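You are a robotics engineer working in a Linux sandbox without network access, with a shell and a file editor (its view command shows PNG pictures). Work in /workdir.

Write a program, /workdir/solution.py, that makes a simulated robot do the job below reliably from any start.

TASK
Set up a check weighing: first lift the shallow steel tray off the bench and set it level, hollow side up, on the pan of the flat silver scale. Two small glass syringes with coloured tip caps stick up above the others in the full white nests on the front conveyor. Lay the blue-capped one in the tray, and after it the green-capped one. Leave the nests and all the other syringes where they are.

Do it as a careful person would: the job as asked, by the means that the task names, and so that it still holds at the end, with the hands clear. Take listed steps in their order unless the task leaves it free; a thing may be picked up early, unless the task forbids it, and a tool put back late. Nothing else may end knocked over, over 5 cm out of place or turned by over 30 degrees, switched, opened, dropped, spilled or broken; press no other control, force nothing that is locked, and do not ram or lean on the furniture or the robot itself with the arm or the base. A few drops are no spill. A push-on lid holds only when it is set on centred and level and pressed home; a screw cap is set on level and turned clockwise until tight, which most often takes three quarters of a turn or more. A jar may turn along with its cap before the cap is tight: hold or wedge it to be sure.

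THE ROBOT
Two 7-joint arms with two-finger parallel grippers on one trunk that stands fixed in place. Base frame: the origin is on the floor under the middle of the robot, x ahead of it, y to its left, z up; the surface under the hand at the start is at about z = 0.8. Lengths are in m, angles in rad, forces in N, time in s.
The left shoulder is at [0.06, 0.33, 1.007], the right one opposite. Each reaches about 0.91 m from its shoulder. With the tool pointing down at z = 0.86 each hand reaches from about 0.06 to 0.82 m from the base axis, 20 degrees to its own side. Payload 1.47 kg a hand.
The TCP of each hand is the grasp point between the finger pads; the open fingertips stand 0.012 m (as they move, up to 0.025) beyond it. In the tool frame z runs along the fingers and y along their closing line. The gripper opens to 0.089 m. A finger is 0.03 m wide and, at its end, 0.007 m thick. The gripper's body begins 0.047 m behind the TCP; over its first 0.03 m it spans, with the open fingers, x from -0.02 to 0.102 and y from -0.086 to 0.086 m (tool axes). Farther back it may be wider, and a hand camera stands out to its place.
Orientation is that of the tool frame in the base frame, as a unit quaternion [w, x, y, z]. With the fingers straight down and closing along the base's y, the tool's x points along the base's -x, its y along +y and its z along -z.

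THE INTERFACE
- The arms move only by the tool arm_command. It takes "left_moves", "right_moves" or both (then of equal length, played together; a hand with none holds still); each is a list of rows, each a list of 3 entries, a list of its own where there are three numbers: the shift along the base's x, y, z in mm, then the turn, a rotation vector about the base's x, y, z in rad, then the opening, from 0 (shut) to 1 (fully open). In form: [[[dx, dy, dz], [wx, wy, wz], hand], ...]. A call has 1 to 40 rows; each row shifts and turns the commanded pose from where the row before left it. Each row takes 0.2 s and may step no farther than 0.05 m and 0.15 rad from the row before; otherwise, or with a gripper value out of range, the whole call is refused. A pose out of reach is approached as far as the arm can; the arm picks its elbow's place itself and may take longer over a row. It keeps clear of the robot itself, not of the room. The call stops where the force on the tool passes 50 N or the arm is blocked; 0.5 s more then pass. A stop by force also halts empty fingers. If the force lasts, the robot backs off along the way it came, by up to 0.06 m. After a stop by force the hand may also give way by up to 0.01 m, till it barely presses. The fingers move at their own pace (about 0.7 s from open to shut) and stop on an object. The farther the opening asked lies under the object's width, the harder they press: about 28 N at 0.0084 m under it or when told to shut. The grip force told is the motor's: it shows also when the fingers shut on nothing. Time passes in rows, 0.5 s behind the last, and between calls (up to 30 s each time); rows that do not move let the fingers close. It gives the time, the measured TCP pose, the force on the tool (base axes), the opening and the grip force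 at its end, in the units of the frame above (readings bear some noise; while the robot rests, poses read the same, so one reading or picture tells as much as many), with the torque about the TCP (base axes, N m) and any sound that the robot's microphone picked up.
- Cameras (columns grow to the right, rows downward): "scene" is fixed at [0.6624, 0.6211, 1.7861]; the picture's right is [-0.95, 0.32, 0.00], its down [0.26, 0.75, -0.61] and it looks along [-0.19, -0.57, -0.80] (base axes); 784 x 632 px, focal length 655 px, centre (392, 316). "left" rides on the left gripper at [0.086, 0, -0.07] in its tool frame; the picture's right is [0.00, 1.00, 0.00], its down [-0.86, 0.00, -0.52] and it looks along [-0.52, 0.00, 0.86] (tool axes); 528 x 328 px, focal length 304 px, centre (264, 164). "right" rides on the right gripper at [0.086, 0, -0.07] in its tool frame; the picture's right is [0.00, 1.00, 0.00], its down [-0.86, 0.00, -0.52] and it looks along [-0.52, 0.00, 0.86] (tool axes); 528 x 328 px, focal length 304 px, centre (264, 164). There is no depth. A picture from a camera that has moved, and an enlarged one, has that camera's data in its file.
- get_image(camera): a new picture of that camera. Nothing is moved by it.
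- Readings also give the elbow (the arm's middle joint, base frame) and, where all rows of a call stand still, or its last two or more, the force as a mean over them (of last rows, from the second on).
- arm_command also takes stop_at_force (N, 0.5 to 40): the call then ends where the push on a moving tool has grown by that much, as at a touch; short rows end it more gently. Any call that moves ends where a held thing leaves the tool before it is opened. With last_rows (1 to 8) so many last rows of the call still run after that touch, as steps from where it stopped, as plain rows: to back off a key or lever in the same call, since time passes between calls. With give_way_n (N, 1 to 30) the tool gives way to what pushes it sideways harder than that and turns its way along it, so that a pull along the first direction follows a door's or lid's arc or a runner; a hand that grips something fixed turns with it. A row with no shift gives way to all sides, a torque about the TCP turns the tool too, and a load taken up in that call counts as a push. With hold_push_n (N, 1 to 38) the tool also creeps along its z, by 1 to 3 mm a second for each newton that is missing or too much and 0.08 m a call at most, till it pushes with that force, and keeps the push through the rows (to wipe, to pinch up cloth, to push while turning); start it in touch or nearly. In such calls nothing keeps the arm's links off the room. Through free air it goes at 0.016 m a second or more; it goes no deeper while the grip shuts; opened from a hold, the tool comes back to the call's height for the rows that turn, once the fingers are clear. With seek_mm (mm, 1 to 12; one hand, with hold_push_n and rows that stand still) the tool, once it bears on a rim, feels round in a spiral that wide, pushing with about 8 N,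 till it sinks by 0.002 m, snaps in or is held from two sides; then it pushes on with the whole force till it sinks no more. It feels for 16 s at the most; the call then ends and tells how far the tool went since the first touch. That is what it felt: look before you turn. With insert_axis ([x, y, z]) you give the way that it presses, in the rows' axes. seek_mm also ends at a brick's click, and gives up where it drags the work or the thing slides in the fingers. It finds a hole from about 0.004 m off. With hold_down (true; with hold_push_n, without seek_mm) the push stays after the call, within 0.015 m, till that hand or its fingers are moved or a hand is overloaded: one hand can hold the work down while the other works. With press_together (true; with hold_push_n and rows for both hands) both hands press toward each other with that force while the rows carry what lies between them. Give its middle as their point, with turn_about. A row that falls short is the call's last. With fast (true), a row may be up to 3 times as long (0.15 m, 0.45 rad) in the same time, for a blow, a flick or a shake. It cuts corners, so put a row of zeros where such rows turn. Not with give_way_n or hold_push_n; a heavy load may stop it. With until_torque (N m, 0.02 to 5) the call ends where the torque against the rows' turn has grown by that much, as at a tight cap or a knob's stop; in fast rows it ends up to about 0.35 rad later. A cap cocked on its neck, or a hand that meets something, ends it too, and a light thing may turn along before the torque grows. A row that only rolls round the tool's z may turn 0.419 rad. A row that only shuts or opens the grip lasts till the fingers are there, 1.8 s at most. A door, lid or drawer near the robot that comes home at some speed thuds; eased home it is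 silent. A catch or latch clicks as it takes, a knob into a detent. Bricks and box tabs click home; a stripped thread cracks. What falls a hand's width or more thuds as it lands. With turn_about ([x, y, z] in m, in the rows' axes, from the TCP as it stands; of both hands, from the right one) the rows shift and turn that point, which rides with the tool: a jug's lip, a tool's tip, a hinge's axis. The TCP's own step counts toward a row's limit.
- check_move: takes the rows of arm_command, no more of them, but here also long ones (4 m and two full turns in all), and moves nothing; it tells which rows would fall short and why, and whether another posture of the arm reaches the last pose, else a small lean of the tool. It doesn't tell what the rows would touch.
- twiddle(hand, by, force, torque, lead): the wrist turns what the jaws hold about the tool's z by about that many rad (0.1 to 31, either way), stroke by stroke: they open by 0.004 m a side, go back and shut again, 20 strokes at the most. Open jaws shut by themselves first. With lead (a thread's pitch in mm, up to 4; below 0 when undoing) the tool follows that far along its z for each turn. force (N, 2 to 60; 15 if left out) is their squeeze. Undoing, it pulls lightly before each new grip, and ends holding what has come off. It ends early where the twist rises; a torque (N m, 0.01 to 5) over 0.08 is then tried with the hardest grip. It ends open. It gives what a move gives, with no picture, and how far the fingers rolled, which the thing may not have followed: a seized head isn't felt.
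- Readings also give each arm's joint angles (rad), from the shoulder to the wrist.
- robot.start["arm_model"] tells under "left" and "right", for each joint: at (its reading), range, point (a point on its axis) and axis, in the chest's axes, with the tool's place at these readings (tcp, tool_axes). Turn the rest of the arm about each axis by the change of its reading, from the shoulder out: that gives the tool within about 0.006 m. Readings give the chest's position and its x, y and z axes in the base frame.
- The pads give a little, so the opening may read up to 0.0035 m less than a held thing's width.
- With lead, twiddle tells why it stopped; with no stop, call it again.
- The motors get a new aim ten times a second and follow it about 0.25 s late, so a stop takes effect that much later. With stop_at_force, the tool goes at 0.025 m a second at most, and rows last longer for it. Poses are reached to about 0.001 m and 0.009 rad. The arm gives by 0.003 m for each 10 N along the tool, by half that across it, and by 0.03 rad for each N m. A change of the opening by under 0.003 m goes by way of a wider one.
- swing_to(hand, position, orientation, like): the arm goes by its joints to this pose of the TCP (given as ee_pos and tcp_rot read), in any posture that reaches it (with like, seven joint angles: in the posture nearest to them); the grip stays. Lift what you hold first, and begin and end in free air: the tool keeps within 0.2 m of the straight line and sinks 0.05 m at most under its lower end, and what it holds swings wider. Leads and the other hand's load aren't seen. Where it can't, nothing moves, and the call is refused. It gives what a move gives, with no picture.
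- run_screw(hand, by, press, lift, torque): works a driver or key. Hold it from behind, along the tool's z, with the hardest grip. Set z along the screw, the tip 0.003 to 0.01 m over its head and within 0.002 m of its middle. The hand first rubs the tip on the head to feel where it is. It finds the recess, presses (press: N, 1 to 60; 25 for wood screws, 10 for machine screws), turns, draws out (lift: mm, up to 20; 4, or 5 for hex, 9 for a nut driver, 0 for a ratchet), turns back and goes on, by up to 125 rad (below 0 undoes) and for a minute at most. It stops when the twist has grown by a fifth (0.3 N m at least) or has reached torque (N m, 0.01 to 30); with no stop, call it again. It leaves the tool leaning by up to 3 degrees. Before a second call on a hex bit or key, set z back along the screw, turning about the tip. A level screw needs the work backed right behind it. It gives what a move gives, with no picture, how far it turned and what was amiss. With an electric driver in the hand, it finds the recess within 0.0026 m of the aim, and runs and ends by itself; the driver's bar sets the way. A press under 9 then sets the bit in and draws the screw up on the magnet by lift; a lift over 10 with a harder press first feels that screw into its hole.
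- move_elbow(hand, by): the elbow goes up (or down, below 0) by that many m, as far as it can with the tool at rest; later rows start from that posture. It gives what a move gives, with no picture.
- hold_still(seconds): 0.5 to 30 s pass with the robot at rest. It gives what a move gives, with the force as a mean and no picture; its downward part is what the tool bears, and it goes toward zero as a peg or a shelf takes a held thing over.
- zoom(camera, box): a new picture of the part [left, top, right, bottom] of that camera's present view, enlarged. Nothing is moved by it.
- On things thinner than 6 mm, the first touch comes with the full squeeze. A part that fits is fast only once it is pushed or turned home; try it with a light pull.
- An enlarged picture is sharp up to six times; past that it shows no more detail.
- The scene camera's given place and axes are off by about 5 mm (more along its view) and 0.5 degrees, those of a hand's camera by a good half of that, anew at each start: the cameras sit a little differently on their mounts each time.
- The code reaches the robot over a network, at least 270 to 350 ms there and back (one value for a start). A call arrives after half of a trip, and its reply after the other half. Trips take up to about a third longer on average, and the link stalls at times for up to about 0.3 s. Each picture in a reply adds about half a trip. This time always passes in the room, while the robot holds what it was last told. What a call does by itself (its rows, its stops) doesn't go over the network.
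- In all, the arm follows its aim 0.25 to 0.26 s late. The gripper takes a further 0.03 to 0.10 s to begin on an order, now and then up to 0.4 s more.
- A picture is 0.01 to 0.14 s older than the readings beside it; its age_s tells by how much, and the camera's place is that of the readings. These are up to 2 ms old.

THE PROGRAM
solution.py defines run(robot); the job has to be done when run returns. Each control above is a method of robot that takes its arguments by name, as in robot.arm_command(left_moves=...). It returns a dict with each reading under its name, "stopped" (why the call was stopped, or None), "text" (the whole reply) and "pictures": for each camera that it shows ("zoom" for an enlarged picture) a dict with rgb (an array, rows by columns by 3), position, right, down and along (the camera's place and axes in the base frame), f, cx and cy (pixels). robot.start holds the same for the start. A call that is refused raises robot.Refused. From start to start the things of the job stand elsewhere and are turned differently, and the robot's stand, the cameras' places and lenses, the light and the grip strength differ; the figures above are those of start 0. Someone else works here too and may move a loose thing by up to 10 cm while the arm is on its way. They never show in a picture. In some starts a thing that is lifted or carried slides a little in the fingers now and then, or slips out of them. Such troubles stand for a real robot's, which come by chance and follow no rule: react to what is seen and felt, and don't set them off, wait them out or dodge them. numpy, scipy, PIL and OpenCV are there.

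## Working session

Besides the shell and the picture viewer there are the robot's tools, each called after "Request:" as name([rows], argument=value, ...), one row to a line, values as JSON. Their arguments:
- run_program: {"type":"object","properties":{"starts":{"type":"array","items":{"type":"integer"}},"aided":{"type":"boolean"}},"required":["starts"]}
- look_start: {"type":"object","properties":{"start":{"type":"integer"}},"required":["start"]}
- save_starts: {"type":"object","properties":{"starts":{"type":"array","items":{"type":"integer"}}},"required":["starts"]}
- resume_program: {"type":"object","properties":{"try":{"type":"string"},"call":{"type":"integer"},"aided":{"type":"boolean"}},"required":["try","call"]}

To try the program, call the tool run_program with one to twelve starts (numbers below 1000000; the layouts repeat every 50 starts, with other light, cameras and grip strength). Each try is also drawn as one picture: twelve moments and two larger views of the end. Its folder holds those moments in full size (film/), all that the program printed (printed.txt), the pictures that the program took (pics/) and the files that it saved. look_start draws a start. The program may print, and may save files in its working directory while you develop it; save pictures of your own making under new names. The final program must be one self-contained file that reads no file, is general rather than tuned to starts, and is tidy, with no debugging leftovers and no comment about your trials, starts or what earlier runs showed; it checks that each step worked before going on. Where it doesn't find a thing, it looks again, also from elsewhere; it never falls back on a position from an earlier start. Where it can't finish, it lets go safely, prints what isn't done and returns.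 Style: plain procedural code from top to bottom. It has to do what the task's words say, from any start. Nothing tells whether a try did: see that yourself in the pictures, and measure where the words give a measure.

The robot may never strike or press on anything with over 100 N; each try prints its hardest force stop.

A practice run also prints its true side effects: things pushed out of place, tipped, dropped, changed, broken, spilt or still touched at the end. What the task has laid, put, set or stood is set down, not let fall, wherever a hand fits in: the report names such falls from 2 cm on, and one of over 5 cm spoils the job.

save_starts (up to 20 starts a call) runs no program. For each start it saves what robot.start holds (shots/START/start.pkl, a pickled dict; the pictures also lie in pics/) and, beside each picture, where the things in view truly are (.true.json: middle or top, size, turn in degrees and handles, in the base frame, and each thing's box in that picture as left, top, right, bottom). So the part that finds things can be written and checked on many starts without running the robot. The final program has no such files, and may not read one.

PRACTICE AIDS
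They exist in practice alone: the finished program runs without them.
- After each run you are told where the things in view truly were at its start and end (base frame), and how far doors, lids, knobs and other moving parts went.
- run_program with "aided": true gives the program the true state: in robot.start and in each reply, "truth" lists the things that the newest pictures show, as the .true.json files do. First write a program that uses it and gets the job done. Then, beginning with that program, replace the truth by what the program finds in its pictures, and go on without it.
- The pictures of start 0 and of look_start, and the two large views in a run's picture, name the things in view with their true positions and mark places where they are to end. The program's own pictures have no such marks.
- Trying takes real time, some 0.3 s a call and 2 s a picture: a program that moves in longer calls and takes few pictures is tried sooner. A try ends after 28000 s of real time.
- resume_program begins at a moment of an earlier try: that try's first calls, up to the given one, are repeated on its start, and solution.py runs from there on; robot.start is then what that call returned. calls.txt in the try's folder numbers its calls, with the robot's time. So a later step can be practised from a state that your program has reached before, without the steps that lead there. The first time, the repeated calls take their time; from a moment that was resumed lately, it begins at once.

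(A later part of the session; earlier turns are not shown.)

Request:
run_program(starts=[84,85,86,87,88,89,114,128,132,120], aided=true)

```text
start 84: the program ran to its end; ended at 146 s after 86 calls; force stops 0; side effects: none; picture: runs/016_start84/film.png
truly, at the start (base frame, m): steel tray middle [0.292, 0.021, 0.809], turned 132.0 degrees; check scale pan top [0.378, -0.2, 0.818], turned -90.0 degrees; blue capped syringe middle [0.741, -0.259, 0.948], turned -90.0 degrees; green capped syringe middle [0.741, 0.084, 0.948], turned -90.0 degrees; front left syringe nest middle [0.826, 0.024, 0.906], turned -90.0 degrees; front right syringe nest middle [0.826, -0.285, 0.906], turned -90.0 degrees; red pot lid middle [0.565, -0.28, 0.879], turned -90.0 degrees; check scale middle [0.36, -0.2, 0.809], turned -90.0 degrees; check scale tare button middle [0.274, -0.255, 0.819], slid to -0.0 (shut 0.0, open 0.002); green pot lid middle [0.575, -0.38, 0.879], turned -90.0 degrees; reject pot middle [0.565, -0.28, 0.841], turned -90.0 degrees; quality sample pot middle [0.575, -0.38, 0.841], turned -90.0 degrees; grey capped syringe middle [0.575, 0.145, 0.837], turned -90.0 degrees; syringe middle [0.733, -0.242, 0.884], turned -90.0 degrees; syringe middle [0.733, -0.277, 0.884], turned -90.0 degrees; syringe middle [0.733, -0.208, 0.884], turned -90.0 degrees
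truly, at the end (base frame, m): steel tray middle [0.375, -0.202, 0.827], turned 91.0 degrees; check scale pan top [0.378, -0.2, 0.818], turned -90.0 degrees; blue capped syringe middle [0.358, -0.232, 0.828], turned -178.0 degrees; green capped syringe middle [0.392, -0.175, 0.828], turned 1.0 degrees; front left syringe nest middle [0.826, 0.024, 0.906], turned -90.0 degrees; front right syringe nest middle [0.826, -0.285, 0.906], turned -90.0 degrees; green pot lid middle [0.575, -0.38, 0.879], turned -90.0 degrees; red pot lid middle [0.565, -0.28, 0.879], turned -90.0 degrees; quality sample pot middle [0.575, -0.38, 0.841], turned -90.0 degrees; reject pot middle [0.565, -0.28, 0.841], turned -90.0 degrees; check scale tare button middle [0.274, -0.255, 0.819], slid to -0.0 (shut 0.0, open 0.002); red emergency stop button middle [0.407, -0.745, 0.907], slid to 0.0 (shut 0.0, open 0.007); check scale middle [0.36, -0.2, 0.809], turned -90.0 degrees; row lifter switch middle [0.312, -0.745, 0.888], turned to 45.0 degrees (shut -45.0, open 45.0); syringe middle [0.733, -0.345, 0.884], turned -90.0 degrees; syringe middle [0.743, -0.363, 0.884], turned -90.0 degrees
truly, parts that move: check scale tare button slides from 0 (shut) to 2 (open) mm: -0 at the start, -0 to -0 on the way, -0 at the end; red emergency stop button slides from 0 (shut) to 7 (open) mm: 0 at the start, 0 to 0 on the way, 0 at the end; row lifter switch turns from -45 (shut) to 45 (open) degrees: 45 at the start, 45 to 45 on the way, 45 at the end
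Done: the tray is on the pan with both syringes in it.

start 85: the program ran to its end; ended at 159 s after 98 calls; force stops 0; side effects: none; picture: runs/016_start85/film.png
truly, at the start (base frame, m): steel tray middle [0.385, 0.206, 0.809], turned 178.0 degrees; check scale pan top [0.378, -0.1, 0.818], turned -90.0 degrees; blue capped syringe middle [0.741, -0.159, 0.948], turned -90.0 degrees; green capped syringe middle [0.741, 0.184, 0.948], turned -90.0 degrees; front left syringe nest middle [0.826, 0.124, 0.906], turned -90.0 degrees; front right syringe nest middle [0.826, -0.185, 0.906], turned -90.0 degrees; check scale middle [0.36, -0.1, 0.809], turned -90.0 degrees; red pot lid middle [0.565, -0.18, 0.879], turned -90.0 degrees; check scale tare button middle [0.274, -0.155, 0.819], slid to -0.0 (shut 0.0, open 0.002); green pot lid middle [0.575, -0.28, 0.879], turned -90.0 degrees; reject pot middle [0.565, -0.18, 0.841], turned -90.0 degrees; grey capped syringe middle [0.575, 0.245, 0.837], turned -90.0 degrees; blue sample rack middle [0.575, 0.27, 0.817], turned -90.0 degrees; quality sample pot middle [0.575, -0.28, 0.841], turned -90.0 degrees; syringe middle [0.733, -0.142, 0.884], turned -90.0 degrees; syringe middle [0.733, -0.108, 0.884], turned -90.0 degrees
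truly, at the end (base frame, m): steel tray middle [0.378, -0.102, 0.827], turned -90.0 degrees; check scale pan top [0.378, -0.1, 0.818], turned -90.0 degrees; blue capped syringe middle [0.359, -0.129, 0.828], turned -180.0 degrees; green capped syringe middle [0.398, -0.074, 0.828], turned -2.0 degrees; front left syringe nest middle [0.826, 0.124, 0.906], turned -90.0 degrees; front right syringe nest middle [0.826, -0.185, 0.906], turned -90.0 degrees; red emergency stop button middle [0.407, -0.645, 0.907], slid to 0.0 (shut 0.0, open 0.007); green pot lid middle [0.575, -0.28, 0.879], turned -90.0 degrees; row lifter switch middle [0.312, -0.645, 0.888], turned to 45.0 degrees (shut -45.0, open 45.0); quality sample pot middle [0.575, -0.28, 0.841], turned -90.0 degrees; grey capped syringe middle [0.575, 0.245, 0.837], turned -90.0 degrees; red pot lid middle [0.565, -0.18, 0.879], turned -90.0 degrees; blue sample rack middle [0.575, 0.27, 0.817], turned -90.0 degrees; blue reset button middle [0.405, -0.735, 0.885], slid to -0.0 (shut 0.0, open 0.004); nest stops switch middle [0.312, -0.735, 0.888], turned to -45.0 degrees (shut -45.0, open 45.0); reject pot middle [0.565, -0.18, 0.841], turned -90.0 degrees
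truly, parts that move: check scale tare button slides from 0 (shut) to 2 (open) mm: -0 at the start, -0 to -0 on the way, -0 at the end; red emergency stop button slides from 0 (shut) to 7 (open) mm: 0 at the start, 0 to 0 on the way, 0 at the end; row lifter switch turns from -45 (shut) to 45 (open) degrees: 45 at the start, 45 to 45 on the way, 45 at the end; blue reset button slides from 0 (shut) to 4 (open) mm: -0 at the start, -0 to -0 on the way, -0 at the end; nest stops switch turns from -45 (shut) to 45 (open) degrees: -45 at the start, -45 to -45 on the way, -45 at the end
Done: the tray is on the pan with both syringes in it.

start 86: the program ran to its end; ended at 156 s after 96 calls; force stops 0; side effects: none; picture: runs/016_start86/film.png
truly, at the start (base frame, m): steel tray middle [0.403, 0.188, 0.809], turned 37.0 degrees; check scale pan top [0.378, -0.15, 0.818], turned -90.0 degrees; blue capped syringe middle [0.741, -0.209, 0.948], turned -90.0 degrees; green capped syringe middle [0.741, 0.134, 0.948], turned -90.0 degrees; front left syringe nest middle [0.826, 0.074, 0.906], turned -90.0 degrees; front right syringe nest middle [0.826, -0.235, 0.906], turned -90.0 degrees; check scale middle [0.36, -0.15, 0.809], turned -90.0 degrees; red pot lid middle [0.565, -0.23, 0.879], turned -90.0 degrees; check scale tare button middle [0.274, -0.205, 0.819], slid to -0.0 (shut 0.0, open 0.002); grey capped syringe middle [0.575, 0.195, 0.837], turned -90.0 degrees; blue sample rack middle [0.575, 0.22, 0.817], turned -90.0 degrees; reject pot middle [0.565, -0.23, 0.841], turned -90.0 degrees; green pot lid middle [0.575, -0.33, 0.879], turned -90.0 degrees; quality sample pot middle [0.575, -0.33, 0.841], turned -90.0 degrees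; syringe middle [0.733, 0.152, 0.884], turned -90.0 degrees; syringe middle [0.733, 0.083, 0.884], turned -90.0 degrees
truly, at the end (base frame, m): steel tray middle [0.375, -0.147, 0.827], turned 90.0 degrees; check scale pan top [0.378, -0.15, 0.818], turned -90.0 degrees; blue capped syringe middle [0.355, -0.176, 0.828], turned -178.0 degrees; green capped syringe middle [0.398, -0.119, 0.828], turned -2.0 degrees; front left syringe nest middle [0.826, 0.074, 0.906], turned -90.0 degrees; front right syringe nest middle [0.826, -0.235, 0.906], turned -90.0 degrees; green pot lid middle [0.575, -0.33, 0.879], turned -90.0 degrees; red emergency stop button middle [0.407, -0.695, 0.907], slid to 0.0 (shut 0.0, open 0.007); quality sample pot middle [0.575, -0.33, 0.841], turned -90.0 degrees; red pot lid middle [0.565, -0.23, 0.879], turned -90.0 degrees; row lifter switch middle [0.312, -0.695, 0.888], turned to 45.0 degrees (shut -45.0, open 45.0); reject pot middle [0.565, -0.23, 0.841], turned -90.0 degrees; check scale tare button middle [0.274, -0.205, 0.819], slid to -0.0 (shut 0.0, open 0.002); grey capped syringe middle [0.575, 0.195, 0.837], turned -90.0 degrees; blue sample rack middle [0.575, 0.22, 0.817], turned -90.0 degrees; check scale middle [0.36, -0.15, 0.809], turned -90.0 degrees
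truly, parts that move: check scale tare button slides from 0 (shut) to 2 (open) mm: -0 at the start, -0 to -0 on the way, -0 at the end; red emergency stop button slides from 0 (shut) to 7 (open) mm: 0 at the start, 0 to 0 on the way, 0 at the end; row lifter switch turns from -45 (shut) to 45 (open) degrees: 45 at the start, 45 to 45 on the way, 45 at the end
Done: the tray is on the pan with both syringes in it.

start 87: the program ran to its end; ended at 145 s after 86 calls; force stops 0; side effects: none; picture: runs/016_start87/film.png
truly, at the start (base frame, m): steel tray middle [0.421, 0.317, 0.809], turned 122.0 degrees; check scale pan top [0.428, -0.15, 0.818], turned -90.0 degrees; blue capped syringe middle [0.791, -0.209, 0.948], turned -90.0 degrees; green capped syringe middle [0.791, 0.134, 0.948], turned -90.0 degrees; front left syringe nest middle [0.876, 0.074, 0.906], turned -90.0 degrees; front right syringe nest middle [0.876, -0.235, 0.906], turned -90.0 degrees; grey capped syringe middle [0.625, 0.195, 0.837], turned -90.0 degrees; blue sample rack middle [0.625, 0.22, 0.817], turned -90.0 degrees; check scale middle [0.41, -0.15, 0.809], turned -90.0 degrees; check scale tare button middle [0.324, -0.205, 0.819], slid to -0.0 (shut 0.0, open 0.002); red pot lid middle [0.615, -0.23, 0.879], turned -90.0 degrees; reject pot middle [0.615, -0.23, 0.841], turned -90.0 degrees; green pot lid middle [0.625, -0.33, 0.879], turned -90.0 degrees; syringe middle [0.783, 0.152, 0.884], turned -90.0 degrees; syringe middle [0.783, 0.117, 0.884], turned -90.0 degrees
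truly, at the end (base frame, m): steel tray middle [0.43, -0.149, 0.827], turned 90.0 degrees; check scale pan top [0.428, -0.15, 0.818], turned -90.0 degrees; blue capped syringe middle [0.412, -0.177, 0.828], turned -179.0 degrees; green capped syringe middle [0.449, -0.119, 0.828], turned -1.0 degrees; front left syringe nest middle [0.876, 0.074, 0.906], turned -90.0 degrees; front right syringe nest middle [0.876, -0.235, 0.906], turned -90.0 degrees; green pot lid middle [0.625, -0.33, 0.879], turned -90.0 degrees; red emergency stop button middle [0.457, -0.695, 0.907], slid to 0.0 (shut 0.0, open 0.007); row lifter switch middle [0.362, -0.695, 0.888], turned to 45.0 degrees (shut -45.0, open 45.0); quality sample pot middle [0.625, -0.33, 0.841], turned -90.0 degrees; red pot lid middle [0.615, -0.23, 0.879], turned -90.0 degrees; check scale tare button middle [0.324, -0.205, 0.819], slid to -0.0 (shut 0.0, open 0.002); reject pot middle [0.615, -0.23, 0.841], turned -90.0 degrees; check scale middle [0.41, -0.15, 0.809], turned -90.0 degrees; nest stops switch middle [0.362, -0.785, 0.888], turned to -45.0 degrees (shut -45.0, open 45.0); grey capped syringe middle [0.625, 0.195, 0.837], turned -90.0 degrees
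truly, parts that move: check scale tare button slides from 0 (shut) to 2 (open) mm: -0 at the start, -0 to -0 on the way, -0 at the end; red emergency stop button slides from 0 (shut) to 7 (open) mm: 0 at the start, 0 to 0 on the way, 0 at the end; row lifter switch turns from -45 (shut) to 45 (open) degrees: 45 at the start, 45 to 45 on the way, 45 at the end; nest stops switch turns from -45 (shut) to 45 (open) degrees: -45 at the start, -45 to -45 on the way, -45 at the end; blue reset button slides from 0 (shut) to 4 (open) mm: -0 at the start, -0 to -0 on the way, -0 at the end
Done: the tray is on the pan with both syringes in it.

start 88: the program ran to its end; ended at 136 s after 86 calls; force stops 0; side effects: none; picture: runs/016_start88/film.png
truly, at the start (base frame, m): steel tray middle [0.337, 0.215, 0.809], turned 106.0 degrees; check scale pan top [0.378, -0.1, 0.818], turned -90.0 degrees; blue capped syringe middle [0.741, -0.159, 0.948], turned -90.0 degrees; green capped syringe middle [0.741, 0.184, 0.948], turned -90.0 degrees; front left syringe nest middle [0.826, 0.124, 0.906], turned -90.0 degrees; front right syringe nest middle [0.826, -0.185, 0.906], turned -90.0 degrees; check scale middle [0.36, -0.1, 0.809], turned -90.0 degrees; red pot lid middle [0.565, -0.18, 0.879], turned -90.0 degrees; check scale tare button middle [0.274, -0.155, 0.819], slid to -0.0 (shut 0.0, open 0.002); reject pot middle [0.565, -0.18, 0.841], turned -90.0 degrees; green pot lid middle [0.575, -0.28, 0.879], turned -90.0 degrees; quality sample pot middle [0.575, -0.28, 0.841], turned -90.0 degrees; grey capped syringe middle [0.575, 0.245, 0.837], turned -90.0 degrees; syringe middle [0.733, -0.108, 0.884], turned -90.0 degrees;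 syringe middle [0.733, -0.142, 0.884], turned -90.0 degrees; syringe middle [0.733, -0.177, 0.884], turned -90.0 degrees
truly, at the end (base frame, m): steel tray middle [0.378, -0.097, 0.827], turned 90.0 degrees; check scale pan top [0.378, -0.1, 0.818], turned -90.0 degrees; blue capped syringe middle [0.36, -0.124, 0.828], turned -178.0 degrees; green capped syringe middle [0.398, -0.072, 0.828], turned 0.0 degrees; front left syringe nest middle [0.826, 0.124, 0.906], turned -90.0 degrees; front right syringe nest middle [0.826, -0.185, 0.906], turned -90.0 degrees; red emergency stop button middle [0.407, -0.645, 0.907], slid to 0.0 (shut 0.0, open 0.007); row lifter switch middle [0.312, -0.645, 0.888], turned to 45.0 degrees (shut -45.0, open 45.0); green pot lid middle [0.575, -0.28, 0.879], turned -90.0 degrees; quality sample pot middle [0.575, -0.28, 0.841], turned -90.0 degrees; green start button middle [0.53, 0.668, 0.86], slid to -0.0 (shut 0.0, open 0.004); grey capped syringe middle [0.575, 0.245, 0.837], turned -90.0 degrees; red pot lid middle [0.565, -0.18, 0.879], turned -90.0 degrees; blue sample rack middle [0.575, 0.27, 0.817], turned -90.0 degrees; blue reset button middle [0.405, -0.735, 0.885], slid to -0.0 (shut 0.0, open 0.004); leak tester lid middle [0.576, 0.74, 0.914], turned to -0.0 degrees (shut 0.0, open 105.0)
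truly, parts that move: check scale tare button slides from 0 (shut) to 2 (open) mm: -0 at the start, -0 to -0 on the way, -0 at the end; green start button slides from 0 (shut) to 4 (open) mm: -0 at the start, -0 to -0 on the way, -0 at the end; leak tester lid turns from 0 (shut) to 105 (open) degrees: -0 at the start, -0 to -0 on the way, -0 at the end; red emergency stop button slides from 0 (shut) to 7 (open) mm: 0 at the start, 0 to 0 on the way, 0 at the end; row lifter switch turns from -45 (shut) to 45 (open) degrees: 45 at the start, 45 to 45 on the way, 45 at the end; blue reset button slides from 0 (shut) to 4 (open) mm: -0 at the start, -0 to -0 on the way, -0 at the end
Done: the tray is on the pan with both syringes in it.

start 89: the program ran to its end; ended at 146 s after 86 calls; force stops 0; side effects: none; picture: runs/016_start89/film.png
truly, at the start (base frame, m): steel tray middle [0.353, 0.334, 0.809], turned 69.0 degrees; check scale pan top [0.378, -0.1, 0.818], turned -90.0 degrees; blue capped syringe middle [0.741, -0.159, 0.948], turned -90.0 degrees; green capped syringe middle [0.741, 0.184, 0.948], turned -90.0 degrees; front left syringe nest middle [0.826, 0.124, 0.906], turned -90.0 degrees; front right syringe nest middle [0.826, -0.185, 0.906], turned -90.0 degrees; grey capped syringe middle [0.575, 0.245, 0.837], turned -90.0 degrees; blue sample rack middle [0.575, 0.27, 0.817], turned -90.0 degrees; check scale middle [0.36, -0.1, 0.809], turned -90.0 degrees; check scale tare button middle [0.274, -0.155, 0.819], slid to -0.0 (shut 0.0, open 0.002); red pot lid middle [0.565, -0.18, 0.879], turned -90.0 degrees; syringe middle [0.733, 0.202, 0.884], turned -90.0 degrees; syringe middle [0.733, 0.167, 0.884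], turned -90.0 degrees; syringe middle [0.743, 0.185, 0.884], turned -90.0 degrees; syringe middle [0.733, 0.133, 0.884], turned -90.0 degrees; syringe middle [0.753, 0.202, 0.884], turned -90.0 degrees
truly, at the end (base frame, m): steel tray middle [0.38, -0.1, 0.827], turned 91.0 degrees; check scale pan top [0.378, -0.1, 0.818], turned -90.0 degrees; blue capped syringe middle [0.362, -0.13, 0.828], turned -177.0 degrees; green capped syringe middle [0.4, -0.071, 0.828], turned -1.0 degrees; front left syringe nest middle [0.826, 0.124, 0.906], turned -90.0 degrees; front right syringe nest middle [0.826, -0.185, 0.906], turned -90.0 degrees; red emergency stop button middle [0.407, -0.645, 0.907], slid to 0.0 (shut 0.0, open 0.007); row lifter switch middle [0.312, -0.645, 0.888], turned to 45.0 degrees (shut -45.0, open 45.0); green pot lid middle [0.575, -0.28, 0.879], turned -90.0 degrees; quality sample pot middle [0.575, -0.28, 0.841], turned -90.0 degrees; green start button middle [0.53, 0.668, 0.86], slid to -0.0 (shut 0.0, open 0.004); grey capped syringe middle [0.575, 0.245, 0.837], turned -90.0 degrees; red pot lid middle [0.565, -0.18, 0.879], turned -90.0 degrees; blue reset button middle [0.405, -0.735, 0.885], slid to -0.0 (shut 0.0, open 0.004); blue sample rack middle [0.575, 0.27, 0.817], turned -90.0 degrees; nest stops switch middle [0.312, -0.735, 0.888], turned to -45.0 degrees (shut -45.0, open 45.0)
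truly, parts that move: check scale tare button slides from 0 (shut) to 2 (open) mm: -0 at the start, -0 to -0 on the way, -0 at the end; red emergency stop button slides from 0 (shut) to 7 (open) mm: 0 at the start, 0 to 0 on the way, 0 at the end; row lifter switch turns from -45 (shut) to 45 (open) degrees: 45 at the start, 45 to 45 on the way, 45 at the end; blue reset button slides from 0 (shut) to 4 (open) mm: -0 at the start, -0 to -0 on the way, -0 at the end; nest stops switch turns from -45 (shut) to 45 (open) degrees: -45 at the start, -45 to -45 on the way, -45 at the end; green start button slides from 0 (shut) to 4 (open) mm: -0 at the start, -0 to -0 on the way, -0 at the end
Done: the tray is on the pan with both syringes in it.

start 114: the program ran to its end; ended at 136 s after 86 calls; force stops 0; side effects: none; picture: runs/016_start114/film.png
truly, at the start (base frame, m): steel tray middle [0.352, 0.039, 0.809], turned 21.0 degrees; check scale pan top [0.428, -0.15, 0.818], turned -90.0 degrees; blue capped syringe middle [0.791, -0.209, 0.948], turned -90.0 degrees; green capped syringe middle [0.791, 0.134, 0.948], turned -90.0 degrees; front left syringe nest middle [0.876, 0.074, 0.906], turned -90.0 degrees; front right syringe nest middle [0.876, -0.235, 0.906], turned -90.0 degrees; check scale tare button middle [0.324, -0.205, 0.819], slid to -0.0 (shut 0.0, open 0.002); check scale middle [0.41, -0.15, 0.809], turned -90.0 degrees; red pot lid middle [0.615, -0.23, 0.879], turned -90.0 degrees; grey capped syringe middle [0.625, 0.195, 0.837], turned -90.0 degrees; reject pot middle [0.615, -0.23, 0.841], turned -90.0 degrees; green pot lid middle [0.625, -0.33, 0.879], turned -90.0 degrees; blue sample rack middle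 [0.625, 0.22, 0.817], turned -90.0 degrees; quality sample pot middle [0.625, -0.33, 0.841], turned -90.0 degrees
truly, at the end (base frame, m): steel tray middle [0.428, -0.149, 0.827], turned 90.0 degrees; check scale pan top [0.428, -0.15, 0.818], turned -90.0 degrees; blue capped syringe middle [0.409, -0.176, 0.828], turned -179.0 degrees; green capped syringe middle [0.447, -0.12, 0.828], turned -1.0 degrees; front left syringe nest middle [0.876, 0.074, 0.906], turned -90.0 degrees; front right syringe nest middle [0.876, -0.235, 0.906], turned -90.0 degrees; green pot lid middle [0.625, -0.33, 0.879], turned -90.0 degrees; red emergency stop button middle [0.457, -0.695, 0.907], slid to 0.0 (shut 0.0, open 0.007); row lifter switch middle [0.362, -0.695, 0.888], turned to 45.0 degrees (shut -45.0, open 45.0); quality sample pot middle [0.625, -0.33, 0.841], turned -90.0 degrees; red pot lid middle [0.615, -0.23, 0.879], turned -90.0 degrees; check scale tare button middle [0.324, -0.205, 0.819], slid to -0.0 (shut 0.0, open 0.002); reject pot middle [0.615, -0.23, 0.841], turned -90.0 degrees; check scale middle [0.41, -0.15, 0.809], turned -90.0 degrees; nest stops switch middle [0.362, -0.785, 0.888], turned to -45.0 degrees (shut -45.0, open 45.0); grey capped syringe middle [0.625, 0.195, 0.837], turned -90.0 degrees
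truly, parts that move: check scale tare button slides from 0 (shut) to 2 (open) mm: -0 at the start, -0 to -0 on the way, -0 at the end; red emergency stop button slides from 0 (shut) to 7 (open) mm: 0 at the start, 0 to 0 on the way, 0 at the end; row lifter switch turns from -45 (shut) to 45 (open) degrees: 45 at the start, 45 to 45 on the way, 45 at the end; nest stops switch turns from -45 (shut) to 45 (open) degrees: -45 at the start, -45 to -45 on the way, -45 at the end; blue reset button slides from 0 (shut) to 4 (open) mm: -0 at the start, -0 to -0 on the way, -0 at the end
Done: the tray is on the pan with both syringes in it.

start 128: the program ran to its end; ended at 160 s after 96 calls; force stops 0; side effects: none; picture: runs/016_start128/film.png
truly, at the start (base frame, m): steel tray middle [0.477, 0.237, 0.809], turned -31.0 degrees; check scale pan top [0.428, -0.1, 0.818], turned -90.0 degrees; blue capped syringe middle [0.791, -0.159, 0.948], turned -90.0 degrees; green capped syringe middle [0.791, 0.184, 0.948], turned -90.0 degrees; front left syringe nest middle [0.876, 0.124, 0.906], turned -90.0 degrees; front right syringe nest middle [0.876, -0.185, 0.906], turned -90.0 degrees; check scale middle [0.41, -0.1, 0.809], turned -90.0 degrees; check scale tare button middle [0.324, -0.155, 0.819], slid to -0.0 (shut 0.0, open 0.002); grey capped syringe middle [0.625, 0.245, 0.837], turned -90.0 degrees; blue sample rack middle [0.625, 0.27, 0.817], turned -90.0 degrees; red pot lid middle [0.615, -0.18, 0.879], turned -90.0 degrees; reject pot middle [0.615, -0.18, 0.841], turned -90.0 degrees; green pot lid middle [0.625, -0.28, 0.879], turned -90.0 degrees; quality sample pot middle [0.625, -0.28, 0.841], turned -90.0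 degrees
truly, at the end (base frame, m): steel tray middle [0.428, -0.098, 0.827], turned -89.0 degrees; check scale pan top [0.428, -0.1, 0.818], turned -90.0 degrees; blue capped syringe middle [0.411, -0.126, 0.828], turned -178.0 degrees; green capped syringe middle [0.45, -0.069, 0.828], turned 0.0 degrees; front left syringe nest middle [0.876, 0.124, 0.906], turned -90.0 degrees; front right syringe nest middle [0.876, -0.185, 0.906], turned -90.0 degrees; red emergency stop button middle [0.457, -0.645, 0.907], slid to 0.0 (shut 0.0, open 0.007); row lifter switch middle [0.362, -0.645, 0.888], turned to 45.0 degrees (shut -45.0, open 45.0); green pot lid middle [0.625, -0.28, 0.879], turned -90.0 degrees; nest stops switch middle [0.362, -0.735, 0.888], turned to -45.0 degrees (shut -45.0, open 45.0); blue reset button middle [0.455, -0.735, 0.885], slid to -0.0 (shut 0.0, open 0.004); quality sample pot middle [0.625, -0.28, 0.841], turned -90.0 degrees; green start button middle [0.58, 0.668, 0.86], slid to -0.0 (shut 0.0, open 0.004); grey capped syringe middle [0.625, 0.245, 0.837], turned -90.0 degrees; red pot lid middle [0.615, -0.18, 0.879], turned -90.0 degrees; blue sample rack middle [0.625, 0.27, 0.817], turned -90.0 degrees
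truly, parts that move: check scale tare button slides from 0 (shut) to 2 (open) mm: -0 at the start, -0 to -0 on the way, -0 at the end; red emergency stop button slides from 0 (shut) to 7 (open) mm: 0 at the start, 0 to 0 on the way, 0 at the end; green start button slides from 0 (shut) to 4 (open) mm: -0 at the start, -0 to -0 on the way, -0 at the end; leak tester lid turns from 0 (shut) to 105 (open) degrees: -0 at the start, -0 to -0 on the way, -0 at the end; row lifter switch turns from -45 (shut) to 45 (open) degrees: 45 at the start, 45 to 45 on the way, 45 at the end; nest stops switch turns from -45 (shut) to 45 (open) degrees: -45 at the start, -45 to -45 on the way, -45 at the end; blue reset button slides from 0 (shut) to 4 (open) mm: -0 at the start, -0 to -0 on the way, -0 at the end
Done: the tray is on the pan with both syringes in it.

start 132: the program ran to its end; ended at 142 s after 86 calls; force stops 0; side effects: none; picture: runs/016_start132/film.png
truly, at the start (base frame, m): steel tray middle [0.522, 0.014, 0.809], turned 95.0 degrees; check scale pan top [0.428, -0.2, 0.818], turned -90.0 degrees; blue capped syringe middle [0.791, -0.259, 0.948], turned -90.0 degrees; green capped syringe middle [0.791, 0.084, 0.948], turned -90.0 degrees; front left syringe nest middle [0.876, 0.024, 0.906], turned -90.0 degrees; front right syringe nest middle [0.876, -0.285, 0.906], turned -90.0 degrees; check scale middle [0.41, -0.2, 0.809], turned -90.0 degrees; check scale tare button middle [0.324, -0.255, 0.819], slid to -0.0 (shut 0.0, open 0.002); red pot lid middle [0.615, -0.28, 0.879], turned -90.0 degrees; reject pot middle [0.615, -0.28, 0.841], turned -90.0 degrees; green pot lid middle [0.625, -0.38, 0.879], turned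 -90.0 degrees; grey capped syringe middle [0.625, 0.145, 0.837], turned -90.0 degrees; blue sample rack middle [0.625, 0.17, 0.817], turned -90.0 degrees; quality sample pot middle [0.625, -0.38, 0.841], turned -90.0 degrees; syringe middle [0.783, -0.208, 0.884], turned -90.0 degrees; syringe middle [0.783, -0.242, 0.884], turned -90.0 degrees
truly, at the end (base frame, m): steel tray middle [0.43, -0.2, 0.827], turned 90.0 degrees; check scale pan top [0.428, -0.2, 0.818], turned -90.0 degrees; blue capped syringe middle [0.412, -0.229, 0.828], turned -179.0 degrees; green capped syringe middle [0.45, -0.171, 0.828], turned -1.0 degrees; front left syringe nest middle [0.876, 0.024, 0.906], turned -90.0 degrees; front right syringe nest middle [0.876, -0.285, 0.906], turned -90.0 degrees; green pot lid middle [0.625, -0.38, 0.879], turned -90.0 degrees; red pot lid middle [0.615, -0.28, 0.879], turned -90.0 degrees; check scale tare button middle [0.324, -0.255, 0.819], slid to -0.0 (shut 0.0, open 0.002); quality sample pot middle [0.625, -0.38, 0.841], turned -90.0 degrees; red emergency stop button middle [0.457, -0.745, 0.907], slid to 0.0 (shut 0.0, open 0.007); check scale middle [0.41, -0.2, 0.809], turned -90.0 degrees; reject pot middle [0.615, -0.28, 0.841], turned -90.0 degrees; row lifter switch middle [0.362, -0.745, 0.888], turned to 45.0 degrees (shut -45.0, open 45.0)
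truly, parts that move: check scale tare button slides from 0 (shut) to 2 (open) mm: -0 at the start, -0 to -0 on the way, -0 at the end; red emergency stop button slides from 0 (shut) to 7 (open) mm: 0 at the start, 0 to 0 on the way, 0 at the end; row lifter switch turns from -45 (shut) to 45 (open) degrees: 45 at the start, 45 to 45 on the way, 45 at the end
Done: the tray is on the pan with both syringes in it.

start 120: the program ran to its end; ended at 164 s after 99 calls; force stops 0; side effects: none; picture: runs/016_start120/film.png
truly, at the start (base frame, m): steel tray middle [0.399, 0.029, 0.809], turned -9.0 degrees; check scale pan top [0.378, -0.2, 0.818], turned -90.0 degrees; blue capped syringe middle [0.741, -0.259, 0.948], turned -90.0 degrees; green capped syringe middle [0.741, 0.084, 0.948], turned -90.0 degrees; front left syringe nest middle [0.826, 0.024, 0.906], turned -90.0 degrees; front right syringe nest middle [0.826, -0.285, 0.906], turned -90.0 degrees; grey capped syringe middle [0.575, 0.145, 0.837], turned -90.0 degrees; blue sample rack middle [0.575, 0.17, 0.817], turned -90.0 degrees; check scale middle [0.36, -0.2, 0.809], turned -90.0 degrees; red pot lid middle [0.565, -0.28, 0.879], turned -90.0 degrees; check scale tare button middle [0.274, -0.255, 0.819], slid to -0.0 (shut 0.0, open 0.002); syringe middle [0.733, 0.102, 0.884], turned -90.0 degrees; syringe middle [0.733, 0.067, 0.884], turned -90.0 degrees; syringe middle [0.733, 0.033, 0.884], turned -90.0 degrees; syringe middle [0.743, 0.085, 0.884], turned -90.0 degrees; syringe middle [0.743, 0.05, 0.884], turned -90.0 degrees
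truly, at the end (base frame, m): steel tray middle [0.382, -0.203, 0.827], turned 90.0 degrees; check scale pan top [0.378, -0.2, 0.818], turned -90.0 degrees; blue capped syringe middle [0.365, -0.231, 0.828], turned -179.0 degrees; green capped syringe middle [0.403, -0.174, 0.828], turned -1.0 degrees; front left syringe nest middle [0.826, 0.024, 0.906], turned -90.0 degrees; front right syringe nest middle [0.826, -0.285, 0.906], turned -90.0 degrees; green pot lid middle [0.575, -0.38, 0.879], turned -90.0 degrees; green start button middle [0.53, 0.568, 0.86], slid to -0.0 (shut 0.0, open 0.004); red pot lid middle [0.565, -0.28, 0.879], turned -90.0 degrees; quality sample pot middle [0.575, -0.38, 0.841], turned -90.0 degrees; pre-inked stamp middle [0.435, 0.62, 0.833], turned -84.0 degrees; reject pot middle [0.565, -0.28, 0.841], turned -90.0 degrees; check scale tare button middle [0.274, -0.255, 0.819], slid to -0.0 (shut 0.0, open 0.002); red emergency stop button middle [0.407, -0.745, 0.907], slid to 0.0 (shut 0.0, open 0.007); check scale middle [0.36, -0.2, 0.809], turned -90.0 degrees; batch record pad middle [0.31, 0.65, 0.804], turned -87.0 degrees
truly, parts that move: check scale tare button slides from 0 (shut) to 2 (open) mm: -0 at the start, -0 to -0 on the way, -0 at the end; red emergency stop button slides from 0 (shut) to 7 (open) mm: 0 at the start, 0 to 0 on the way, 0 at the end; row lifter switch turns from -45 (shut) to 45 (open) degrees: 45 at the start, 45 to 45 on the way, 45 at the end; green start button slides from 0 (shut) to 4 (open) mm: -0 at the start, -0 to -0 on the way, -0 at the end
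Done: the tray is on the pan with both syringes in it.
```

```bash
cd /workdir && cat > dev/ev.py <<'EOF'
import sys,glob,re
for r in sorted(glob.glob('/workdir/runs/'+sys.argv[1])):
    prev=None; ev=[]
    for l in open(r+'/log.txt'):
        m=re.search(r'#(\d+) get_image \w+ (\w+).*?steel (\[.*?\]) (\S+) (\d+)',l)
        if m:
            p=eval(m.group(3))
            if prev and max(abs(a-b) for a,b in zip(p,prev))>0.003: ev.append('#%s %s %s %s t%s'%(m.group(1),m.group(2),p,m.group(4),m.group(5)))
            prev=p
        elif 'left the tool' in l: ev.append('SLIP')
        elif 'stopped' in l and 'lower' not in l or 'reach' in l or 'REFUSED' in l: ev.append(re.sub(r' q \[.*el [0-9.]+','',l)[2:150])
    if len(ev)>1: print(r[-12:],' | '.join(ev))
EOF
python dev/ev.py '01[56]*'
```

```text
/015_start79 SLIP | #22 view [0.379, 0.148, 0.809] 31.0 t0 | #40 view [0.381, -0.149, 0.827] 90.0 t0
/015_start83 #12 grip_tray [0.453, 0.044, 0.809] 61.0 t0 | #33 view [0.376, -0.199, 0.827] 90.0 t0
016_start128 #12 grip_tray [0.493, 0.155, 0.809] -30.0 t0 | #33 view [0.428, -0.098, 0.827] -89.0 t0
/016_start85 #13 grip_tray [0.387, 0.143, 0.809] 178.0 t0 | #35 view [0.378, -0.101, 0.827] -90.0 t0
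/016_start86 #12 grip_tray [0.382, 0.257, 0.809] 28.0 t0 | #33 view [0.376, -0.146, 0.827] 90.0 t0
```

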